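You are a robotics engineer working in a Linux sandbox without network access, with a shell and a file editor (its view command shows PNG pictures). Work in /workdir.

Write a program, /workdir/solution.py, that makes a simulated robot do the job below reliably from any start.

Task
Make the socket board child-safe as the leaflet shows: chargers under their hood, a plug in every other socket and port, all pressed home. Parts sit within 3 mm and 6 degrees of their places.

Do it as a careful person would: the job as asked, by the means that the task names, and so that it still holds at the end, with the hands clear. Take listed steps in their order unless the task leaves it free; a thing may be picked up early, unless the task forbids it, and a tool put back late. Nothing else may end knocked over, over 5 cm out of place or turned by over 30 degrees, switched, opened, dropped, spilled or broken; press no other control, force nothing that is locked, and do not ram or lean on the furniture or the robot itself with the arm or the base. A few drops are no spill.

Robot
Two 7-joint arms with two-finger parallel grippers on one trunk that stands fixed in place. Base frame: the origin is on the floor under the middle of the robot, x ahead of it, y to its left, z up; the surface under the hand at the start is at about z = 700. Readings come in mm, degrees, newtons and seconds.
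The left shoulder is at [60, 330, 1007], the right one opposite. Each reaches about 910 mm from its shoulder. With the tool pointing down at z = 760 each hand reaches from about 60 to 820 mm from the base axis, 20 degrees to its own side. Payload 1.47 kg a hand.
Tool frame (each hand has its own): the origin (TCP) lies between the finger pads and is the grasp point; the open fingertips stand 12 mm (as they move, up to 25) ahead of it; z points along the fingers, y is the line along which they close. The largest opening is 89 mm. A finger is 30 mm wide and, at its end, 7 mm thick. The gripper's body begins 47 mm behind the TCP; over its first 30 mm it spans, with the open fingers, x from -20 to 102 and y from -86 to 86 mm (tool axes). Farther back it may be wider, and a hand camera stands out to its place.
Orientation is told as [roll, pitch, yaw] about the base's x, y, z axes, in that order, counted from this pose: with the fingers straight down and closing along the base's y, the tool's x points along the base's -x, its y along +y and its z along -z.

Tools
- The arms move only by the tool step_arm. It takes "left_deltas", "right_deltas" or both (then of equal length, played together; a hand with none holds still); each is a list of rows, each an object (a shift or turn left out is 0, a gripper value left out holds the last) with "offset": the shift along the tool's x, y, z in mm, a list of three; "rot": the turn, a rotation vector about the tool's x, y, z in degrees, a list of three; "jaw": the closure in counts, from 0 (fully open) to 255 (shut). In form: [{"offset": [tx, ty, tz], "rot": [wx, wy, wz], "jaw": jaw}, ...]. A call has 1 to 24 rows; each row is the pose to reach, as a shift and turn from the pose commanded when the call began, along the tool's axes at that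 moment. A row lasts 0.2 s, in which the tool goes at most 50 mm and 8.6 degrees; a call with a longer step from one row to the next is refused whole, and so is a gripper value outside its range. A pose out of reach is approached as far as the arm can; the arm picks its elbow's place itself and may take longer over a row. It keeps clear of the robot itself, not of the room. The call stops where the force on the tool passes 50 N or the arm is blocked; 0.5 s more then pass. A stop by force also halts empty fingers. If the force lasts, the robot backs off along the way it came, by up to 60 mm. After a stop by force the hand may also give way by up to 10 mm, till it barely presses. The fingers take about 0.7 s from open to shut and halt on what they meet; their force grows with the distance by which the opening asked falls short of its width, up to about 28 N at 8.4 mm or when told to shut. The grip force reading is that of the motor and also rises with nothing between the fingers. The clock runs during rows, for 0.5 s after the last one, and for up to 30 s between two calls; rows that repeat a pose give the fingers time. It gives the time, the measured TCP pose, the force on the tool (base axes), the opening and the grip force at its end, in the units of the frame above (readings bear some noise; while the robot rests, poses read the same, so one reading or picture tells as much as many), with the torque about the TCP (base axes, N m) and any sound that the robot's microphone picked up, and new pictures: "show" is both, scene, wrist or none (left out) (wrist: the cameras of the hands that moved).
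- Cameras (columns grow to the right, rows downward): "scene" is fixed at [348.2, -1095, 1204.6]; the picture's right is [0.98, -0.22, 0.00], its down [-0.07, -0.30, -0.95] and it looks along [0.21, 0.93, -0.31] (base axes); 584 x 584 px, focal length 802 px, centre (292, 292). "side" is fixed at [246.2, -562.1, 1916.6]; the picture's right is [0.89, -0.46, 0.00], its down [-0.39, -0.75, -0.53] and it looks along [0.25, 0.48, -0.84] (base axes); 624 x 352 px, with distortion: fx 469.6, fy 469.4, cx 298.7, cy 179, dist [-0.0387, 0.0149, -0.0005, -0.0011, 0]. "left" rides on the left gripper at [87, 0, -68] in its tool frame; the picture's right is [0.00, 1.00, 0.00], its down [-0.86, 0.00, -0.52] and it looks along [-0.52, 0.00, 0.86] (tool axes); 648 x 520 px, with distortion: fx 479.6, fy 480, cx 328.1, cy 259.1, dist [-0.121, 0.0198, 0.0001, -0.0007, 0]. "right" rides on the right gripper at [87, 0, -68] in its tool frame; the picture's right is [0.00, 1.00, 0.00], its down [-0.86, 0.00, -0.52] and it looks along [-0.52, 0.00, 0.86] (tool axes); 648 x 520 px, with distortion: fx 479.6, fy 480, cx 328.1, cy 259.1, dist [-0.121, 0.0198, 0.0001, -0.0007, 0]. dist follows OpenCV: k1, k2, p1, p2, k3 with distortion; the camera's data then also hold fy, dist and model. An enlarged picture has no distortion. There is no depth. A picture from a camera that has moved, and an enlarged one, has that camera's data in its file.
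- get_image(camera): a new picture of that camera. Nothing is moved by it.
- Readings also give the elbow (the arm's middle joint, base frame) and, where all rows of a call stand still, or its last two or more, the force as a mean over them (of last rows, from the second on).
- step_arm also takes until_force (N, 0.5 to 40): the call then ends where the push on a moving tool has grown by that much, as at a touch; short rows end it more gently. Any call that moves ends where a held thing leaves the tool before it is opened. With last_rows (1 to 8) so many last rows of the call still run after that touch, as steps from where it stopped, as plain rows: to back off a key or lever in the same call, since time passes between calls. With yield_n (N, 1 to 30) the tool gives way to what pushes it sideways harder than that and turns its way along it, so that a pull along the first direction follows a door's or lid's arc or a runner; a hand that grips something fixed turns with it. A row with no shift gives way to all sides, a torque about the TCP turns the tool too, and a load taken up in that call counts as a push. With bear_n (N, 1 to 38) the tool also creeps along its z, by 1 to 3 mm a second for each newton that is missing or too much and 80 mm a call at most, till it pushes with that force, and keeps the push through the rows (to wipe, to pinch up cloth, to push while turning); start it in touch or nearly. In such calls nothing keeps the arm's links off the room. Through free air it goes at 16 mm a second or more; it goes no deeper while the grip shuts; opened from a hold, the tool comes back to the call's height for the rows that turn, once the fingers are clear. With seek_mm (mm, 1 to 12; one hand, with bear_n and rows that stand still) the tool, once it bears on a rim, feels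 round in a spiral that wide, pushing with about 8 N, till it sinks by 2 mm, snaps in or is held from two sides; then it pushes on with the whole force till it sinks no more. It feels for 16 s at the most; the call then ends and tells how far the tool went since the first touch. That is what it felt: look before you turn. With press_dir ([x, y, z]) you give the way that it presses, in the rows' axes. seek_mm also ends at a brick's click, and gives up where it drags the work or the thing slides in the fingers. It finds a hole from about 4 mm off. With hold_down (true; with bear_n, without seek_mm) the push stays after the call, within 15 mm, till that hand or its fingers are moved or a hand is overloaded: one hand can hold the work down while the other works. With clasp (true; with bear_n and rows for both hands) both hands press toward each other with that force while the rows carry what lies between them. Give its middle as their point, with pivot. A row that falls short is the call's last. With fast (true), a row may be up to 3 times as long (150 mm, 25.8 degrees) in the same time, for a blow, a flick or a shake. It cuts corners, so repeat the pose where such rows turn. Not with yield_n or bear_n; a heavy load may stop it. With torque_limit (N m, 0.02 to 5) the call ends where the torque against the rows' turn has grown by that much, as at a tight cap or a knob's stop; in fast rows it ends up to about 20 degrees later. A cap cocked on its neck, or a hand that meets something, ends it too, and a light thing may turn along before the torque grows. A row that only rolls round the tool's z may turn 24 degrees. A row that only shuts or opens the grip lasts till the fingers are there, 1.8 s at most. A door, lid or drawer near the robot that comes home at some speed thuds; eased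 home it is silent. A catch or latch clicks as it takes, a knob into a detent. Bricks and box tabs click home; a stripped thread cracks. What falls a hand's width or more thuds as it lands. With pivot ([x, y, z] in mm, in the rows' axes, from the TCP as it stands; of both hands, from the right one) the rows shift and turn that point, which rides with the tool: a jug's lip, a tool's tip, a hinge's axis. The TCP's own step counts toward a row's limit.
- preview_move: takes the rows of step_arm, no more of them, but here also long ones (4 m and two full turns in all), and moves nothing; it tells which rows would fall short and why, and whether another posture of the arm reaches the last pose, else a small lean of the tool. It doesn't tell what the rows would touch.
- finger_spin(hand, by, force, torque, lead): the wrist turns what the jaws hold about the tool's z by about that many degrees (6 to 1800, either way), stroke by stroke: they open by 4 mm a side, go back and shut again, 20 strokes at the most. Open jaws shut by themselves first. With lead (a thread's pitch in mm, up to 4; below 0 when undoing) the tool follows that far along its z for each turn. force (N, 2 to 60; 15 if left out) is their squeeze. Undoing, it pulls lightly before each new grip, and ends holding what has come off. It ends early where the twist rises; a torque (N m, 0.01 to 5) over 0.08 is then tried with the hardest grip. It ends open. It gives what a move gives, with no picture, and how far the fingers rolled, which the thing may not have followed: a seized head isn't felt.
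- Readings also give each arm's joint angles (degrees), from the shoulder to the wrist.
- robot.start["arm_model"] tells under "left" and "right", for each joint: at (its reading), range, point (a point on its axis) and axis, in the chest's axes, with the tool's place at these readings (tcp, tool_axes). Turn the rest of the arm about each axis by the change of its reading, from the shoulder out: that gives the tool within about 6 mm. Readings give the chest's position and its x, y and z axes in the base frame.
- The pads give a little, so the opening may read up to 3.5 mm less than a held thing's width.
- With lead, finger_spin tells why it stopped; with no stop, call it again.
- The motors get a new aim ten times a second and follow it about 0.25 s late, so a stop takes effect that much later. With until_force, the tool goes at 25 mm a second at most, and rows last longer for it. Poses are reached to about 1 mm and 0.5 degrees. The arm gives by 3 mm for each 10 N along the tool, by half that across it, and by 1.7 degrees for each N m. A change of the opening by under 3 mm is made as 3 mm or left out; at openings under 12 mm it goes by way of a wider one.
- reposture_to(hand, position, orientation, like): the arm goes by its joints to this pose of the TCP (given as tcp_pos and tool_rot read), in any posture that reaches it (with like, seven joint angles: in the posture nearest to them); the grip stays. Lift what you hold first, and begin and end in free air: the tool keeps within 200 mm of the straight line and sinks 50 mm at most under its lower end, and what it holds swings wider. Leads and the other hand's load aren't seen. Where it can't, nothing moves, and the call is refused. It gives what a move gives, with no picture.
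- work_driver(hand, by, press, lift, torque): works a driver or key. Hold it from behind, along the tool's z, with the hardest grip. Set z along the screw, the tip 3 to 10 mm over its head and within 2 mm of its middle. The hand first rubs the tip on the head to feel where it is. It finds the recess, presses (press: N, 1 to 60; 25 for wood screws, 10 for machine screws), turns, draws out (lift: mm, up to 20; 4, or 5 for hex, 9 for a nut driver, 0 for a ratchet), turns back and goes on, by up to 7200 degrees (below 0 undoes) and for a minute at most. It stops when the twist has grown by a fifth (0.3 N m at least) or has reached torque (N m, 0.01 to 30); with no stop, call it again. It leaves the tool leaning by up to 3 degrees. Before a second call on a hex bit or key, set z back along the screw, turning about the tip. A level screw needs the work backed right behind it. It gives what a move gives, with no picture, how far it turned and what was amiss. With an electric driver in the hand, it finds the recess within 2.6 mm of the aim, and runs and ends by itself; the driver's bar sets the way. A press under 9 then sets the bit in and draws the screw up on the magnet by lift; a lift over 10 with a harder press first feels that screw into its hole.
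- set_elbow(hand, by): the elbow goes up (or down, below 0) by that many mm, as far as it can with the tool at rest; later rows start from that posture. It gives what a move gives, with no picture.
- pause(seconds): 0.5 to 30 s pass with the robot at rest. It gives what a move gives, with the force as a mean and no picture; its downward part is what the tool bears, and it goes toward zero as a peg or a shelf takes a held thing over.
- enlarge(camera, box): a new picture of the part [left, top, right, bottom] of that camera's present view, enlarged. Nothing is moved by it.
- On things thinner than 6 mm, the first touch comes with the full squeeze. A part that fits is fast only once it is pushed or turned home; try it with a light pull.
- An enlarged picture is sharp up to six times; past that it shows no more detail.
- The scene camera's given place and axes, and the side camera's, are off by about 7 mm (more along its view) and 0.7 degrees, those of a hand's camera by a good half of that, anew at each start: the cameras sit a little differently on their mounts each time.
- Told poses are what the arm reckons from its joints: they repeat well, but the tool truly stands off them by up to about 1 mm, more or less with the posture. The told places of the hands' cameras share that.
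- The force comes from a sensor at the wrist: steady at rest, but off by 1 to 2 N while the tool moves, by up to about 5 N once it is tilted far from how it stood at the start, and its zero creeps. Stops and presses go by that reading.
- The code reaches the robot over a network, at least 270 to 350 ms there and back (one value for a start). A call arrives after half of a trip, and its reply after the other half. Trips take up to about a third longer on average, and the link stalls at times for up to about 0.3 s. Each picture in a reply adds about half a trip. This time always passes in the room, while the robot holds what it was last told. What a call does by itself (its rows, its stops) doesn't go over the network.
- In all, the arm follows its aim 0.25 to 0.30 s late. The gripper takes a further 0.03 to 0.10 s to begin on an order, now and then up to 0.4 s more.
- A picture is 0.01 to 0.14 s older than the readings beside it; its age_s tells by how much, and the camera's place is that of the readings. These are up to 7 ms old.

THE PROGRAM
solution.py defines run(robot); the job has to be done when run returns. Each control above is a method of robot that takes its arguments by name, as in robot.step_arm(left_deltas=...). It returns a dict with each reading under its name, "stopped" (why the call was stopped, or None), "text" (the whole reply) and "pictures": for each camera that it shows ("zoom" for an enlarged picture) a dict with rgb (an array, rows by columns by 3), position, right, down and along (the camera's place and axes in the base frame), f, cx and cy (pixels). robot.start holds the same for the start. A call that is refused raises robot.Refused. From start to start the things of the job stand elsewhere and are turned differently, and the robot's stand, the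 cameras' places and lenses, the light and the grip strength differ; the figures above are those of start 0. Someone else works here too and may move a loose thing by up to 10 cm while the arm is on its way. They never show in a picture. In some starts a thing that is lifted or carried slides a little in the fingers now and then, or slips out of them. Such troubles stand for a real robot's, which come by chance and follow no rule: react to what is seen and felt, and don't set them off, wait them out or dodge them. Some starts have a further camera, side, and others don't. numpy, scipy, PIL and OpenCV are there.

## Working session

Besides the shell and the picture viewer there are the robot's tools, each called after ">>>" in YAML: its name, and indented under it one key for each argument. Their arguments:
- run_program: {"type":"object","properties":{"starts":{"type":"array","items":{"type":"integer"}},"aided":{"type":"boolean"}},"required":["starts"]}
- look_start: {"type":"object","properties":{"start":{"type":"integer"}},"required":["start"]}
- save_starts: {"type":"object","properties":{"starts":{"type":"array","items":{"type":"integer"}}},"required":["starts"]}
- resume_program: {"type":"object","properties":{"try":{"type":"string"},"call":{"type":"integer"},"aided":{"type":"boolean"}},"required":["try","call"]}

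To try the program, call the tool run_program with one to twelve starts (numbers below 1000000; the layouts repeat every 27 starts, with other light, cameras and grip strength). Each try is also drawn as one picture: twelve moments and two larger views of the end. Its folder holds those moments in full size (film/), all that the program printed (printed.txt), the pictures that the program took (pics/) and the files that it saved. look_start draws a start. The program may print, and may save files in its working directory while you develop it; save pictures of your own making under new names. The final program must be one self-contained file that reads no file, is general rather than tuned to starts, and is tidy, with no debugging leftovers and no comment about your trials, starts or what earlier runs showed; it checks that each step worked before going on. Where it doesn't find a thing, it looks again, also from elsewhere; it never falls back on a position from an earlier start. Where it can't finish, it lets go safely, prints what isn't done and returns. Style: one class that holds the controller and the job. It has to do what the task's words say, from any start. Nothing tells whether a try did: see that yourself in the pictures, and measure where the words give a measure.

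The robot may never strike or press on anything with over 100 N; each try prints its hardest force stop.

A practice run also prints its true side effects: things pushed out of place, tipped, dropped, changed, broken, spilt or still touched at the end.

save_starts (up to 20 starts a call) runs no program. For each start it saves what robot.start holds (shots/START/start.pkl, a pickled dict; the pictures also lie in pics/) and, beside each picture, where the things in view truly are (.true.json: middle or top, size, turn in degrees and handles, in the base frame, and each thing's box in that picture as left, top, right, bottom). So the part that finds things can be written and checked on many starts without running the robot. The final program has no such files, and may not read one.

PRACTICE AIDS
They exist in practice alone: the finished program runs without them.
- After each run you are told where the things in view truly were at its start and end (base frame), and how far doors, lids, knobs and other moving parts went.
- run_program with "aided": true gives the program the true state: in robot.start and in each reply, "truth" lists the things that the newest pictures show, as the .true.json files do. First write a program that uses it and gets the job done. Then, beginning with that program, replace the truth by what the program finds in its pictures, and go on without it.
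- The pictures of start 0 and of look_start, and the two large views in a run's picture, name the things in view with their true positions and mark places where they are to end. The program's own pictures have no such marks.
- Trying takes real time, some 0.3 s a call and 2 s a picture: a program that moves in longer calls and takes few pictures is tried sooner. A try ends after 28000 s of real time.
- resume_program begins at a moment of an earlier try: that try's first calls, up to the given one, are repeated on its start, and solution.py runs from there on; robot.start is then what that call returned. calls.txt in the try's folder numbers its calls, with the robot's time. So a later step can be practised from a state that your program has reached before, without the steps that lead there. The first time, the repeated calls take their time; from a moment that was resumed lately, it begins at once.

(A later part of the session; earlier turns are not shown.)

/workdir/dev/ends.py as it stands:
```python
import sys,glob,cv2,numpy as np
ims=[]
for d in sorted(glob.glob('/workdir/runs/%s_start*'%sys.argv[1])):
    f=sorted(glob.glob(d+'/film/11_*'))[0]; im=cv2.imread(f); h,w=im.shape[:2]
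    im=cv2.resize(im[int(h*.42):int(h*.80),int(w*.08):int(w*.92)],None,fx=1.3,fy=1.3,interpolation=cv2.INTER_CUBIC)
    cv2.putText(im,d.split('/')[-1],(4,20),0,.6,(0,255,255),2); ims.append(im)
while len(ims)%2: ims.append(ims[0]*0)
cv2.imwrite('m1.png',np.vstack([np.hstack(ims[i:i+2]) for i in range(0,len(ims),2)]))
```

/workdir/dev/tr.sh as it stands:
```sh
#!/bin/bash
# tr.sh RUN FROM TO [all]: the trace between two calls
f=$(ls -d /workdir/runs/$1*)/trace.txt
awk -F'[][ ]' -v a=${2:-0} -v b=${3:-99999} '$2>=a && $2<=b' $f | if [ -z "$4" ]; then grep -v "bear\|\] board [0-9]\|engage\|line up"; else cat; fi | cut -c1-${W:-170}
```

>>> run_program:
  starts: [43,44,45,46,47,48]

```text
start 43: the program ran to its end; ended at 1024 s after 659 calls; force stops 0; side effects: none; picture: runs/027_start43/film.png
truly, at the start (base frame, mm): socket board middle [550.0, 67.0, 739.0], turned -170.0 degrees; wall charger middle [536.0, 405.0, 747.0], turned -90.0 degrees; wall charger middle [600.0, 405.0, 747.0], turned -90.0 degrees; wall charger middle [664.0, 405.0, 747.0], turned -90.0 degrees; three-pin safety plug middle [836.0, 361.0, 732.0], turned -176.0 degrees; three-pin safety plug middle [590.0, 308.0, 735.0], turned -90.0 degrees; three-pin safety plug middle [555.0, 500.0, 717.0], turned 127.0 degrees; three-pin safety plug middle [657.0, 489.0, 717.0], turned -100.0 degrees; three-pin safety plug middle [761.0, 388.0, 732.0], turned -21.0 degrees; three-pin safety plug middle [916.0, 278.0, 732.0], turned -21.0 degrees; two-pin safety plug middle [550.0, -245.0, 735.0], turned -90.0 degrees; two-pin safety plug middle [605.0, -245.0, 735.0], turned -90.0 degrees; two-pin safety plug middle [660.0, -245.0, 735.0], turned -90.0 degrees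; port plug middle [541.0, -320.0, 738.0], turned -90.0 degrees; port plug middle [587.0, -320.0, 738.0], turned -90.0 degrees; port plug middle [633.0, -320.0, 738.0], turned -90.0 degrees
truly, at the end (base frame, mm): socket board middle [547.0, 64.0, 739.0], turned -168.0 degrees; wall charger middle [702.0, 155.0, 777.0], turned 12.0 degrees; wall charger middle [664.0, 146.0, 777.0], turned 12.0 degrees; wall charger middle [625.0, 138.0, 776.0], turned 12.0 degrees; three-pin safety plug middle [491.0, 19.0, 755.0], turned -168.0 degrees; three-pin safety plug middle [655.0, 55.0, 757.0], turned -168.0 degrees; three-pin safety plug middle [710.0, 66.0, 757.0], turned -168.0 degrees; three-pin safety plug middle [601.0, 43.0, 756.0], turned -168.0 degrees; three-pin safety plug middle [546.0, 31.0, 756.0], turned -168.0 degrees; three-pin safety plug middle [436.0, 8.0, 755.0], turned -168.0 degrees; two-pin safety plug middle [575.0, 127.0, 756.0], turned 12.0 degrees; two-pin safety plug middle [533.0, 118.0, 756.0], turned 12.0 degrees; two-pin safety plug middle [492.0, 110.0, 756.0], turned 12.0 degrees; port plug middle [449.0, 100.0, 758.0], turned 13.0 degrees; port plug middle [391.0, 88.0, 757.0], turned -168.0 degrees; port plug middle [420.0, 94.0, 757.0], turned 12.0 degrees
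All parts are seated.
time 1023.5 calls 660

start 44: the program ran to its end; ended at 1064 s after 660 calls; force stops 0; side effects: none; picture: runs/027_start44/film.png
truly, at the start (base frame, mm): socket board middle [635.0, -23.0, 739.0], turned 8.0 degrees; wall charger middle [536.0, 405.0, 747.0], turned -90.0 degrees; wall charger middle [600.0, 405.0, 747.0], turned -90.0 degrees; wall charger middle [664.0, 405.0, 747.0], turned -90.0 degrees; three-pin safety plug middle [523.0, 194.0, 732.0], turned 67.0 degrees; three-pin safety plug middle [743.0, 352.0, 733.0], turned 145.0 degrees; three-pin safety plug middle [686.0, 493.0, 717.0], turned 53.0 degrees; three-pin safety plug middle [535.0, 544.0, 716.0], turned 2.0 degrees; three-pin safety plug middle [880.0, 307.0, 732.0], turned 158.0 degrees; three-pin safety plug middle [833.0, 183.0, 732.0], turned -77.0 degrees; two-pin safety plug middle [550.0, -245.0, 735.0], turned -90.0 degrees; two-pin safety plug middle [605.0, -245.0, 735.0], turned -90.0 degrees; two-pin safety plug middle [660.0, -245.0, 735.0], turned -90.0 degrees; port plug middle [541.0, -320.0, 738.0], turned -90.0 degrees; port plug middle [587.0, -320.0, 738.0], turned -90.0 degrees; port plug middle [633.0, -320.0, 738.0], turned -90.0 degrees
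truly, at the end (base frame, mm): socket board middle [634.0, -22.0, 739.0], turned 8.0 degrees; wall charger middle [550.0, -91.0, 776.0], turned -172.0 degrees; wall charger middle [512.0, -95.0, 775.0], turned 8.0 degrees; wall charger middle [473.0, -101.0, 775.0], turned 9.0 degrees; three-pin safety plug middle [693.0, 19.0, 756.0], turned 8.0 degrees; three-pin safety plug middle [582.0, 3.0, 756.0], turned 8.0 degrees; three-pin safety plug middle [748.0, 27.0, 757.0], turned 8.0 degrees; three-pin safety plug middle [637.0, 11.0, 756.0], turned 8.0 degrees; three-pin safety plug middle [471.0, -12.0, 755.0], turned 8.0 degrees; three-pin safety plug middle [526.0, -5.0, 755.0], turned 8.0 degrees; two-pin safety plug middle [685.0, -71.0, 757.0], turned -172.0 degrees; two-pin safety plug middle [643.0, -77.0, 757.0], turned -172.0 degrees; two-pin safety plug middle [602.0, -83.0, 756.0], turned -172.0 degrees; port plug middle [729.0, -65.0, 760.0], turned 9.0 degrees; port plug middle [758.0, -61.0, 760.0], turned 8.0 degrees; port plug middle [788.0, -56.0, 760.0], turned 8.0 degrees
All parts are seated.
time 1063.9 calls 661

start 45: the program ran to its end; ended at 632 s after 364 calls; force stops 0; side effects: none; picture: runs/027_start45/film.png
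truly, at the start (base frame, mm): socket board middle [588.0, -60.0, 739.0], turned -158.0 degrees; wall charger middle [536.0, 355.0, 747.0], turned -90.0 degrees; wall charger middle [600.0, 355.0, 747.0], turned -90.0 degrees; wall charger middle [664.0, 355.0, 747.0], turned -90.0 degrees; three-pin safety plug middle [596.0, 308.0, 731.0], turned 52.0 degrees; three-pin safety plug middle [793.0, 356.0, 732.0], turned -122.0 degrees; three-pin safety plug middle [776.0, 162.0, 732.0], turned -115.0 degrees; three-pin safety plug middle [684.0, 449.0, 717.0], turned -89.0 degrees; three-pin safety plug middle [629.0, 186.0, 732.0], turned -22.0 degrees; three-pin safety plug middle [902.0, 266.0, 732.0], turned 8.0 degrees; two-pin safety plug middle [550.0, -295.0, 735.0], turned -90.0 degrees; two-pin safety plug middle [605.0, -295.0, 735.0], turned -90.0 degrees; two-pin safety plug middle [660.0, -295.0, 735.0], turned -90.0 degrees; port plug middle [541.0, -370.0, 738.0], turned -90.0 degrees; port plug middle [587.0, -370.0, 738.0], turned -90.0 degrees; port plug middle [633.0, -370.0, 738.0], turned -90.0 degrees
truly, at the end (base frame, mm): socket board middle [587.0, -59.0, 739.0], turned -158.0 degrees; wall charger middle [536.0, 355.0, 747.0], turned -90.0 degrees; wall charger middle [600.0, 355.0, 747.0], turned -90.0 degrees; wall charger middle [664.0, 355.0, 747.0], turned -90.0 degrees; three-pin safety plug middle [540.0, -113.0, 755.0], turned -158.0 degrees; three-pin safety plug middle [591.0, -92.0, 756.0], turned -158.0 degrees; three-pin safety plug middle [747.0, -29.0, 757.0], turned -158.0 degrees; three-pin safety plug middle [695.0, -50.0, 757.0], turned -158.0 degrees; three-pin safety plug middle [643.0, -71.0, 756.0], turned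 -158.0 degrees; three-pin safety plug middle [983.0, 232.0, 732.0], turned -23.0 degrees; two-pin safety plug middle [550.0, -295.0, 735.0], turned -90.0 degrees; two-pin safety plug middle [605.0, -295.0, 735.0], turned -90.0 degrees; two-pin safety plug middle [660.0, -295.0, 735.0], turned -90.0 degrees; port plug middle [541.0, -370.0, 738.0], turned -90.0 degrees; port plug middle [587.0, -370.0, 738.0], turned -90.0 degrees; port plug middle [633.0, -370.0, 738.0], turned -90.0 degrees
Setback: the three-pin plug is not seen where it was.
Setback: the three-pin plug is not where it was.
Setback: there is no way to take the three-pin plug.
Setback: there is no way to take the three-pin plug.
Setback: there is no way to take the three-pin plug.
Setback: there is no way to take the three-pin plug.
Setback: there is no way to take the three-pin plug.
Setback: there is no way to take the three-pin plug.
Setback: there is no way to take the three-pin plug.
Setback: there is no way to take the three-pin plug.
aborted
time 631.1 calls 365

start 46: the program ran to its end; ended at 1078 s after 664 calls; force stops 0; side effects: none; picture: runs/027_start46/film.png
truly, at the start (base frame, mm): socket board middle [668.0, -37.0, 739.0], turned 8.0 degrees; wall charger middle [586.0, 355.0, 747.0], turned -90.0 degrees; wall charger middle [650.0, 355.0, 747.0], turned -90.0 degrees; wall charger middle [714.0, 355.0, 747.0], turned -90.0 degrees; three-pin safety plug middle [629.0, 141.0, 732.0], turned 164.0 degrees; three-pin safety plug middle [818.0, 485.0, 716.0], turned 83.0 degrees; three-pin safety plug middle [856.0, 138.0, 732.0], turned 64.0 degrees; three-pin safety plug middle [829.0, 205.0, 732.0], turned -57.0 degrees; three-pin safety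 plug middle [640.0, 447.0, 717.0], turned -40.0 degrees; three-pin safety plug middle [708.0, 174.0, 732.0], turned -38.0 degrees; two-pin safety plug middle [600.0, -295.0, 735.0], turned -90.0 degrees; two-pin safety plug middle [655.0, -295.0, 735.0], turned -90.0 degrees; two-pin safety plug middle [710.0, -295.0, 735.0], turned -90.0 degrees; port plug middle [591.0, -370.0, 738.0], turned -90.0 degrees; port plug middle [637.0, -370.0, 738.0], turned -90.0 degrees; port plug middle [683.0, -370.0, 738.0], turned -90.0 degrees
truly, at the end (base frame, mm): socket board middle [666.0, -35.0, 739.0], turned 8.0 degrees; wall charger middle [582.0, -103.0, 776.0], turned -172.0 degrees; wall charger middle [543.0, -108.0, 775.0], turned 8.0 degrees; wall charger middle [505.0, -113.0, 775.0], turned 8.0 degrees; three-pin safety plug middle [725.0, 5.0, 756.0], turned 8.0 degrees; three-pin safety plug middle [558.0, -17.0, 755.0], turned 8.0 degrees; three-pin safety plug middle [503.0, -25.0, 755.0], turned 8.0 degrees; three-pin safety plug middle [780.0, 13.0, 757.0], turned 8.0 degrees; three-pin safety plug middle [669.0, -2.0, 756.0], turned 8.0 degrees; three-pin safety plug middle [614.0, -10.0, 756.0], turned 8.0 degrees; two-pin safety plug middle [717.0, -85.0, 757.0], turned -172.0 degrees; two-pin safety plug middle [675.0, -90.0, 756.0], turned -172.0 degrees; two-pin safety plug middle [634.0, -96.0, 756.0], turned -172.0 degrees; port plug middle [760.0, -79.0, 759.0], turned 7.0 degrees; port plug middle [790.0, -75.0, 760.0], turned 8.0 degrees; port plug middle [820.0, -71.0, 760.0], turned 8.0 degrees
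All parts are seated.
time 1078.3 calls 665

start 47: the program ran to its end; ended at 1172 s after 726 calls; force stops 0; side effects: none; picture: runs/027_start47/film.png
truly, at the start (base frame, mm): socket board middle [568.0, -27.0, 739.0], turned -24.0 degrees; wall charger middle [536.0, 405.0, 747.0], turned -90.0 degrees; wall charger middle [600.0, 405.0, 747.0], turned -90.0 degrees; wall charger middle [664.0, 405.0, 747.0], turned -90.0 degrees; three-pin safety plug middle [563.0, 345.0, 733.0], turned -151.0 degrees; three-pin safety plug middle [741.0, 398.0, 732.0], turned 172.0 degrees; three-pin safety plug middle [528.0, 497.0, 716.0], turned -13.0 degrees; three-pin safety plug middle [617.0, 194.0, 732.0], turned -64.0 degrees; three-pin safety plug middle [851.0, 390.0, 732.0], turned 40.0 degrees; three-pin safety plug middle [809.0, 250.0, 731.0], turned -107.0 degrees; two-pin safety plug middle [550.0, -245.0, 735.0], turned -90.0 degrees; two-pin safety plug middle [605.0, -245.0, 735.0], turned -90.0 degrees; two-pin safety plug middle [660.0, -245.0, 735.0], turned -90.0 degrees; port plug middle [541.0, -320.0, 738.0], turned -90.0 degrees; port plug middle [587.0, -320.0, 738.0], turned -90.0 degrees; port plug middle [633.0, -320.0, 738.0], turned -90.0 degrees
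truly, at the end (base frame, mm): socket board middle [559.0, -29.0, 739.0], turned -20.0 degrees; wall charger middle [453.0, -50.0, 775.0], turned -19.0 degrees; wall charger middle [416.0, -37.0, 774.0], turned 161.0 degrees; wall charger middle [379.0, -24.0, 775.0], turned 161.0 degrees; three-pin safety plug middle [630.0, -20.0, 756.0], turned -20.0 degrees; three-pin safety plug middle [419.0, 55.0, 755.0], turned -20.0 degrees; three-pin safety plug middle [471.0, 37.0, 755.0], turned -20.0 degrees; three-pin safety plug middle [682.0, -39.0, 757.0], turned -20.0 degrees; three-pin safety plug middle [524.0, 18.0, 755.0], turned -20.0 degrees; three-pin safety plug middle [577.0, -1.0, 756.0], turned -20.0 degrees; two-pin safety plug middle [581.0, -96.0, 756.0], turned 160.0 degrees; two-pin safety plug middle [542.0, -82.0, 756.0], turned -20.0 degrees; two-pin safety plug middle [502.0, -68.0, 756.0], turned 161.0 degrees; port plug middle [707.0, -141.0, 760.0], turned 160.0 degrees; port plug middle [651.0, -121.0, 760.0], turned 160.0 degrees; port plug middle [679.0, -131.0, 760.0], turned 161.0 degrees
Setback: the three-pin plug is not seen where it was.
Setback: the three-pin plug is not where it was.
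All parts are seated.
time 1172.0 calls 727

start 48: the program ran to its end; ended at 1271 s after 773 calls; force stops 0; side effects: none; picture: runs/027_start48/film.png
truly, at the start (base frame, mm): socket board middle [528.0, -76.0, 738.0], turned -158.0 degrees; wall charger middle [536.0, 305.0, 747.0], turned -90.0 degrees; wall charger middle [600.0, 305.0, 747.0], turned -90.0 degrees; wall charger middle [664.0, 305.0, 747.0], turned -90.0 degrees; three-pin safety plug middle [533.0, 208.0, 735.0], turned -90.0 degrees; three-pin safety plug middle [768.0, 277.0, 732.0], turned -127.0 degrees; three-pin safety plug middle [611.0, 212.0, 735.0], turned 76.0 degrees; three-pin safety plug middle [835.0, 292.0, 732.0], turned 31.0 degrees; three-pin safety plug middle [766.0, 352.0, 732.0], turned -88.0 degrees; three-pin safety plug middle [699.0, 255.0, 731.0], turned 116.0 degrees; two-pin safety plug middle [550.0, -345.0, 735.0], turned -90.0 degrees; two-pin safety plug middle [605.0, -345.0, 735.0], turned -90.0 degrees; two-pin safety plug middle [660.0, -345.0, 735.0], turned -90.0 degrees; port plug middle [541.0, -420.0, 738.0], turned -90.0 degrees; port plug middle [587.0, -420.0, 738.0], turned -90.0 degrees; port plug middle [633.0, -420.0, 738.0], turned -90.0 degrees
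truly, at the end (base frame, mm): socket board middle [517.0, -75.0, 738.0], turned -159.0 degrees; wall charger middle [654.0, 38.0, 778.0], turned -159.0 degrees; wall charger middle [618.0, 25.0, 777.0], turned -159.0 degrees; wall charger middle [581.0, 11.0, 776.0], turned -159.0 degrees; three-pin safety plug middle [677.0, -47.0, 757.0], turned -159.0 degrees; three-pin safety plug middle [468.0, -128.0, 755.0], turned -159.0 degrees; three-pin safety plug middle [625.0, -67.0, 757.0], turned -159.0 degrees; three-pin safety plug middle [416.0, -149.0, 754.0], turned -159.0 degrees; three-pin safety plug middle [521.0, -108.0, 755.0], turned -159.0 degrees; three-pin safety plug middle [573.0, -88.0, 756.0], turned -159.0 degrees; two-pin safety plug middle [533.0, -9.0, 756.0], turned 21.0 degrees; two-pin safety plug middle [494.0, -24.0, 756.0], turned 21.0 degrees; two-pin safety plug middle [455.0, -39.0, 755.0], turned 21.0 degrees; port plug middle [414.0, -55.0, 757.0], turned 21.0 degrees; port plug middle [358.0, -77.0, 757.0], turned -159.0 degrees; port plug middle [386.0, -66.0, 757.0], turned 22.0 degrees
Setback: the move was stopped: stopped in row 9 (left hand): the held thing left the tool; the commanded pose is now the measured one.
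All parts are seated.
time 1270.6 calls 774
```

```bash
cd /workdir/dev && python sm.py 027 | cut -c1-230; ./tr.sh 027_start45 230 300 | cut -c1-220
```

```text
# 027_start43
L63431 
50 three i.84/t2 L:w12,p8>0 snap S1.3/.00 
83 three i.76/t3 L:w12,p0>1 snap S0.8/.00 
114 three i.96/t1 L:w12,p0>2 snap S0.8/.00 
145 three i.94/t1 L:w12,p8>3 snap S1.2/.00 
177 three i.88/t2 L:w12,p15>4 snap S0.9/.00 
210 three i.75/t1 L:w12,p45>5 snap S0.8/.00 
247 two-p i.94/t1 R:w12,p0>0 snap S0.8/.00 
280 two-p i.91/t1 R:w12,p0>1 seek snap S0.6/.00 
312 two-p i.95/t1 R:w12,p0>2 snap S0.7/.00 
343 port i.88/t5 R:w13,p0>0 seek snap S-0.7/.00 
377 port i.82/t2 R:w13,p0>2 snap S-0.7/.90 
411 port i.74/t1 R:w18,p0>1 snap S-0.9/.00 
443 port i.88/t3 R:w18,p0>3 h.99(2,-1|-4)@456 snap T-2 S-0.3/.00 
480 charg i.77/t1 L:w28,p0>0 snap S-1.1/.93 
514 charg i.78/t1 L:w34,p0>1 snap S-1.5/.98 
545 charg i.82/t1 L:w34,p0>2 snap S-1.0/.99 
576 hood i.94/t90 R:w3,p125>R i.86/t89 R:w56,p90>N i.91/t90 L:w44,p23>0 snap S0.8/.44
# 027_start44
L63431 
51 three i.97/t1 L:w12,p8>4 seek snap S0.9/.00 
89 three i.92/t131 L:w36,p97>N i.80/t61 L:w24,p8>3 snap S0.5/.99 
143 three i.00/t1 L:w12,p15>5 seek snap S0.8/.94 
179 three i.98/t7 L:w12,p0>2 snap S0.6/.00 
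211 three i.93/t1 L:w24,p23>1 snap S0.8/.00 
245 three i.99/t1 L:w12,p30>0 snap S0.6/.93 
283 two-p i.89/t1 R:w12,p0>2 seek snap S0.8/.99 
318 two-p i.87/t1 R:w12,p0>1 seek snap S0.8/.99 
351 two-p i.88/t1 R:w12,p0>0 seek snap S0.8/.99 
383 port i.86/t5 R:w18,p8>0 h.99(-1,1|4)@396 seek snap S-1.1/.00 
415 port i.79/t4 R:w18,p15>1 h.92(-2,1|4)@428 snap S-1.1/.00 
446 port i.86/t5 R:w18,p23>2 seek snap S-1.3/.00 
485 port i.88/t3 R:w18,p30>3 snap S-1.6/.00 
518 charg i.80/t0 L:w28,p0>2 snap S-2.6/.92 
550 charg i.83/t3 L:w34,p0>1 h.63(-0,-0|-2)@563 h.94(-1,-0|5)@567 snap S-0.6/.00 
585 charg i.88/t2 L:w34,p0>0 seek snap S-0.7/.00 
621 hood i.86/t90 R:w44,p23>0 seek snap S0.3/.91
# 027_start45
L63431 
52 three i.94/t60 L:w37,p60>R i.95/t59 L:w12,p15>4 snap S0.2/.00 
107 three i.92/t1 L:w12,p8>2 snap S0.0/.98 
140 three i.99/t1 L:w12,p15>1 seek snap S0.5/.97 
179 three i.98/t1 L:w24,p23>0 snap S0.0/.00 
215 three i.98/t1 L:w12,p15>3 bl snap S0.9/.82 
248 three i.95/t1 L:w12,p38>5 b0.00 !!@257 the three-pin plug is not seen where it was!! 
257 three i.00/t44 !!@266 the three-pin plug is not where it was!! L13431 
286 three i.98/t1 NOPLAN !!@293 there is no way to take the three-pin plug!! 
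293 three i.98/t1 NOPLAN !!@303 there is no way to take the three-pin plug!! 
303 three i.96/t1 NOPLAN !!@313 there is no way to take the three-pin plug!! 
313 three i.96/t1 NOPLAN !!@323 there is no way to take the three-pin plug!! 
323 three i.96/t1 NOPLAN !!@333 there is no way to take the three-pin plug!! 
333 three i.97/t1 NOPLAN !!@343 there is no way to take the three-pin plug!! 
343 three i.97/t1 NOPLAN !!@353 there is no way to take the three-pin plug!! 
353 three i.94/t1 NOPLAN !!@364 there is no way to take the three-pin plug!!
# 027_start46
L63431 
50 three i.90/t1 L:w12,p15>4 snap S0.3/.00 
87 three i.96/t1 L:w12,p8>3 seek snap S1.0/.00 
120 three i.97/t1 L:w12,p0>2 seek snap S0.9/.00 
152 three i.76/t131 L:w36,p83>N i.85/t61 L:w24,p8>1 snap S0.5/.00 
206 three i.77/t3 L:w12,p30>5 seek snap S0.9/.00 
245 three i.86/t1 L:w24,p30>0 snap S0.8/.00 
280 two-p i.89/t1 R:w12,p8>2 seek snap S1.1/.00 
317 two-p i.87/t1 R:w12,p0>1 seek snap S0.7/.99 
350 two-p i.87/t1 R:w12,p0>0 seek snap S0.7/.99 
383 port i.79/t5 R:w18,p15>0 h.91(1,-1|4)@396 seek snap S-0.9/.00 
415 port i.78/t5 R:w18,p23>1 h.00(0,-1|3)@432 seek snap S-1.0/.00 
450 port i.79/t5 R:w18,p30>2 h.00(-3,1|10)@467 snap S-1.7/.99 
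483 port i.79/t7 R:w18,p38>3 h.00(1,-2|7)@497 seek snap S-1.5/.00 
519 charg i.77/t1 L:w28,p0>2 snap S-2.9/.97 
553 charg i.72/t2 L:w34,p0>1 h.70(-3,1|3)@566 seek snap S-0.7/.00 
588 charg i.82/t1 L:w34,p0>0 seek snap S-0.8/.98 
624 hood i.83/t91 R:w44,p30>0 seek snap S0.3/.90
# 027_start47
L63431 
48 three i.86/t60 L:w12,p30>1 snap S0.4/.99 
79 three i.75/t9 L:w24,p8>4 snap bl bl S0.7/.44 
111 three i.96/t1 L:w12,p8>5 seek snap S0.8/.00 
148 three i.00/t1 L:w24,p0>3 b0.00 !!@157 the three-pin plug is not seen where it was!! 
157 three i.79/t59 L:w12,p15,sk-20>3 h.00(-4,3|-3)@174 snap S1.0/.00 
193 three i.91/t1 L:w12,p30>2 seek snap S0.8/.00 
227 three i.01/t116 !!@238 the three-pin plug is not where it was!! L13431 
257 three i.86/t60 L:w12,p75>N h.00(-4,2|2)@271 h.00(3,-3|-2)@274 i.89/t59 L:w12,p8>0 seek snap S0.7/.00 
318 two-p i.91/t1 R:w12,p0>2 seek snap S0.8/.99 
351 two-p i.87/t1 R:w12,p0>1 snap S0.8/.99 
382 two-p i.91/t0 R:w12,p0>0 bl snap S0.7/.00 
416 port i.82/t2 R:w13,p0>3 seek snap S-0.8/.86 
449 port i.73/t1 R:w13,p0>1 h.89(-3,2|0)@462 seek snap S-0.1/.69 
481 port i.76/t1 R:w18,p0>2 seek snap S-0.8/.00 
512 port i.84/t3 R:w18,p0>0 seek snap S-0.9/.00 
544 charg i.78/t1 L:w28,p0>2 snap S-1.6/.88 
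580 charg i.77/t1 L:w34,p0>1 seek snap S-0.5/.97 
616 charg i.83/t1 L:w34,p0>0 seek T-1 T-1 snap T-1 S0.1/.96 
662 hood i.95/t90 R:w56,p90>N i.92/t89 R:w44,p23>0 seek snap S-0.3/.69
# 027_start48
bl L63431 
52 three i.81/t2 L:w12,p15>0 snap bl S-1.1/.00 
90 three i.91/t2 L:w12,p0>1 snap S0.8/.00 
121 three i.70/t57 L:w12,p75>N i.93/t60 R:w12,p8>2 snap S0.6/.00 
174 three i.86/t0 L:w24,p8>3 STOP@190(hand): the held thing left the tool; the c) !!@190 the move was stopped: stopped in row 9 (left hand): the held thing left the tool; the commanded pose is now the measured one!! L33431 
211 three i.80/t1 L:w12,p0>3 snap S0.6/.00 
244 three i.99/t1 L:w12,p8>4 snap S0.9/.00 
279 three i.92/t1 L:w12,p23>5 T-1 T-2 S1.3/.00 T-1 T-2 S0.9/.00 
357 two-p i.83/t1 R:w12,p0>0 snap S0.7/.00 
390 two-p i.86/t1 R:w12,p0>1 snap S0.6/.00 
421 two-p i.86/t1 R:w12,p0>2 snap S0.7/.00 
455 port i.86/t3 R:w13,p0>0 snap T-3 S-1.0/.98 
489 port i.77/t3 R:w13,p0>2 T-1 T-1 T-1 snap S-0.6/.72 
528 port i.82/t3 R:w18,p0>1 T-1 T-2 snap S-0.4/.00 
568 port i.83/t6 R:w18,p0>3 h.97(2,-1|6)@581 T-2 T-1 seek snap S-0.7/.00 
605 charg i.78/t1 L:w28,p0>0 snap S-0.8/.98 
640 charg i.25/t0 i.63/t1 L:w34,p0>1 h.95(2,4|0)@662 snap S-0.4/.60 
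676 charg i.83/t0 L:w34,p0>2 h.55(-1,2|1)@693 snap S-1.6/.61 
712 hood i.94/t90 R:w56,p90>N i.84/t90 L:w44,p23>0 snap S-0.2/.00
[230 384] in hand three-pin plug [793.2, 357.7, 777.5] tilt 2 yaw -121 share 0.99 moved [-0.5, 0.9, 0.4] [0.2, -0.6, -0.2]
[234 389] in hand three-pin plug [591.2, -88.6, 802.0] tilt 1 yaw -158 share 0.93 moved [-0.7, 0.2, 1.0] [0.2, 0.3, -0.1]
[237 393] in hand three-pin plug [591.5, -87.8, 784.2] tilt 0 yaw -158 share 0.96 moved [0.8, -0.1, -0.9] [-0.0, -0.7, 0.2]
[237 393] board lost
[243 406] HEARD snap
[248 411] seated three-pin plug [592.0, -90.8, 762.4] tilt 0 yaw -158 share 0.82 [-0.14, 0.11, 0.91]
[248 411] === deliver three-pin plug [902. 267. 738.]
[254 422] inspect three-pin plug [902.4, 266.6, 737.7] tilt 1 yaw 8 share 0.95
[254 422] plan left w 12.0 skew 0 seat 5 cost 8.8 pitch 38 end [488.2, -132.9, 755.8] tilt 0 tooltilt 37
[257 429] before the grasp three-pin plug [902.4, 266.6, 737.7] tilt 1 yaw 8 share 0.00
[257 429] SETBACK the three-pin plug is not seen where it was
[257 429] === deliver three-pin plug [902. 267. 738.]
[266 442] inspect three-pin plug [884.4, 260.5, 751.3] tilt 44 yaw -8 share 0.00
[266 442] SETBACK the three-pin plug is not where it was
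[277 463] straighten left [-12.  19.  54.  79. -38.  66.  46.]
[286 472] listed [('three', [983, 234, 737]), ('two-p', [606, -294, 743]), ('two-p', [551, -294, 743]), ('two-p', [660, -294, 742]), ('port ', [587, -369, 743]), ('port '
[286 472] === deliver three-pin plug [983. 234. 737.]
[287 487] straighten right [ -3.  16.  42.  81. -32.  62.  44.]
[293 496] inspect three-pin plug [983.4, 232.3, 738.2] tilt 1 yaw -23 share 0.98
[293 496] plan None
[293 496] SETBACK there is no way to take the three-pin plug
[293 496] === deliver three-pin plug [983. 232. 738.]
```

```bash
cd /workdir/dev && for r in ../runs/02[1247]_*; do grep -B3 -m1 "not seen where it was\|not where it was" $r/trace.txt | grep -v "board" | cut -c1-130 | sed "s|^|$(basename $r) |"; done; python ends.py 027
```

```text
021_start0 [124 194] inspect three-pin plug [736.4, 525.3, 712.4] tilt 179 yaw 144 share 0.99
021_start0 [124 194] plan left w 36.0 skew 0 seat None cost 16.8 pitch 142 end [530.1, -44.5, 732.7] tilt 115 tooltilt 28
021_start0 [127 206] before the grasp three-pin plug [736.4, 525.3, 712.4] tilt 179 yaw 144 share 0.00
021_start0 [127 206] SETBACK the three-pin plug is not seen where it was
022_start28 [89 162] seated three-pin plug [696.1, 190.0, 763.2] tilt 1 yaw -90 share 1.00 [-0.64, 0.09, 0.72]
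022_start28 [89 162] === deliver three-pin plug [596. 534. 741.]
022_start28 [95 173] inspect three-pin plug [597.5, 538.8, 719.7] tilt 43 yaw -159 share 0.25
022_start28 [95 173] SETBACK the three-pin plug is not where it was
022_start31 [692 1121] in hand hood [699.9, 32.5, 849.3] tilt 1 yaw 156 share 0.96 moved [0.1, -0.3, -0.6] [-0.1, -0.1, -0.0]
024_start37 [199 326] inspect three-pin plug [852.9, 265.5, 736.4] tilt 1 yaw -170 share 0.96
024_start37 [199 326] plan left w 12.0 skew 0 seat None cost 12.6 pitch 23 end [750.1, 319.9, 732.1] tilt 0 tooltilt 22
024_start37 [202 335] before the grasp three-pin plug [852.9, 265.5, 736.4] tilt 1 yaw -170 share 0.00
024_start37 [202 335] SETBACK the three-pin plug is not seen where it was
024_start39 [121 200] === deliver three-pin plug [680. 449. 724.]
024_start39 [122 206] straighten right [ -1.  51.  22.  70.  -4.  57. -75.]
024_start39 [128 214] inspect three-pin plug [681.0, 446.3, 720.3] tilt 60 yaw 143 share 0.11
024_start39 [128 214] SETBACK the three-pin plug is not where it was
024_start42 [147 242] inspect three-pin plug [723.6, 322.6, 737.3] tilt 2 yaw -177 share 0.90
024_start42 [147 242] plan left w 12.0 skew 0 seat 2 cost 0.9 pitch 0 end [580.3, -32.4, 757.5] tilt 0 tooltilt 0
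024_start42 [150 246] before the grasp three-pin plug [724.7, 322.2, 737.1] tilt 1 yaw -177 share 0.07
024_start42 [150 246] SETBACK the three-pin plug is not seen where it was
027_start45 [254 422] inspect three-pin plug [902.4, 266.6, 737.7] tilt 1 yaw 8 share 0.95
027_start45 [254 422] plan left w 12.0 skew 0 seat 5 cost 8.8 pitch 38 end [488.2, -132.9, 755.8] tilt 0 tooltilt 37
027_start45 [257 429] before the grasp three-pin plug [902.4, 266.6, 737.7] tilt 1 yaw 8 share 0.00
027_start45 [257 429] SETBACK the three-pin plug is not seen where it was
027_start47 [154 260] inspect three-pin plug [742.0, 398.1, 737.7] tilt 1 yaw 172 share 1.00
027_start47 [154 260] plan left w 24.0 skew 0 seat 3 cost 1.5 pitch 0 end [583.3, -4.0, 756.8] tilt 1 tooltilt 1
027_start47 [157 265] before the grasp three-pin plug [742.0, 398.1, 737.7] tilt 1 yaw 172 share 0.00
027_start47 [157 265] SETBACK the three-pin plug is not seen where it was
```

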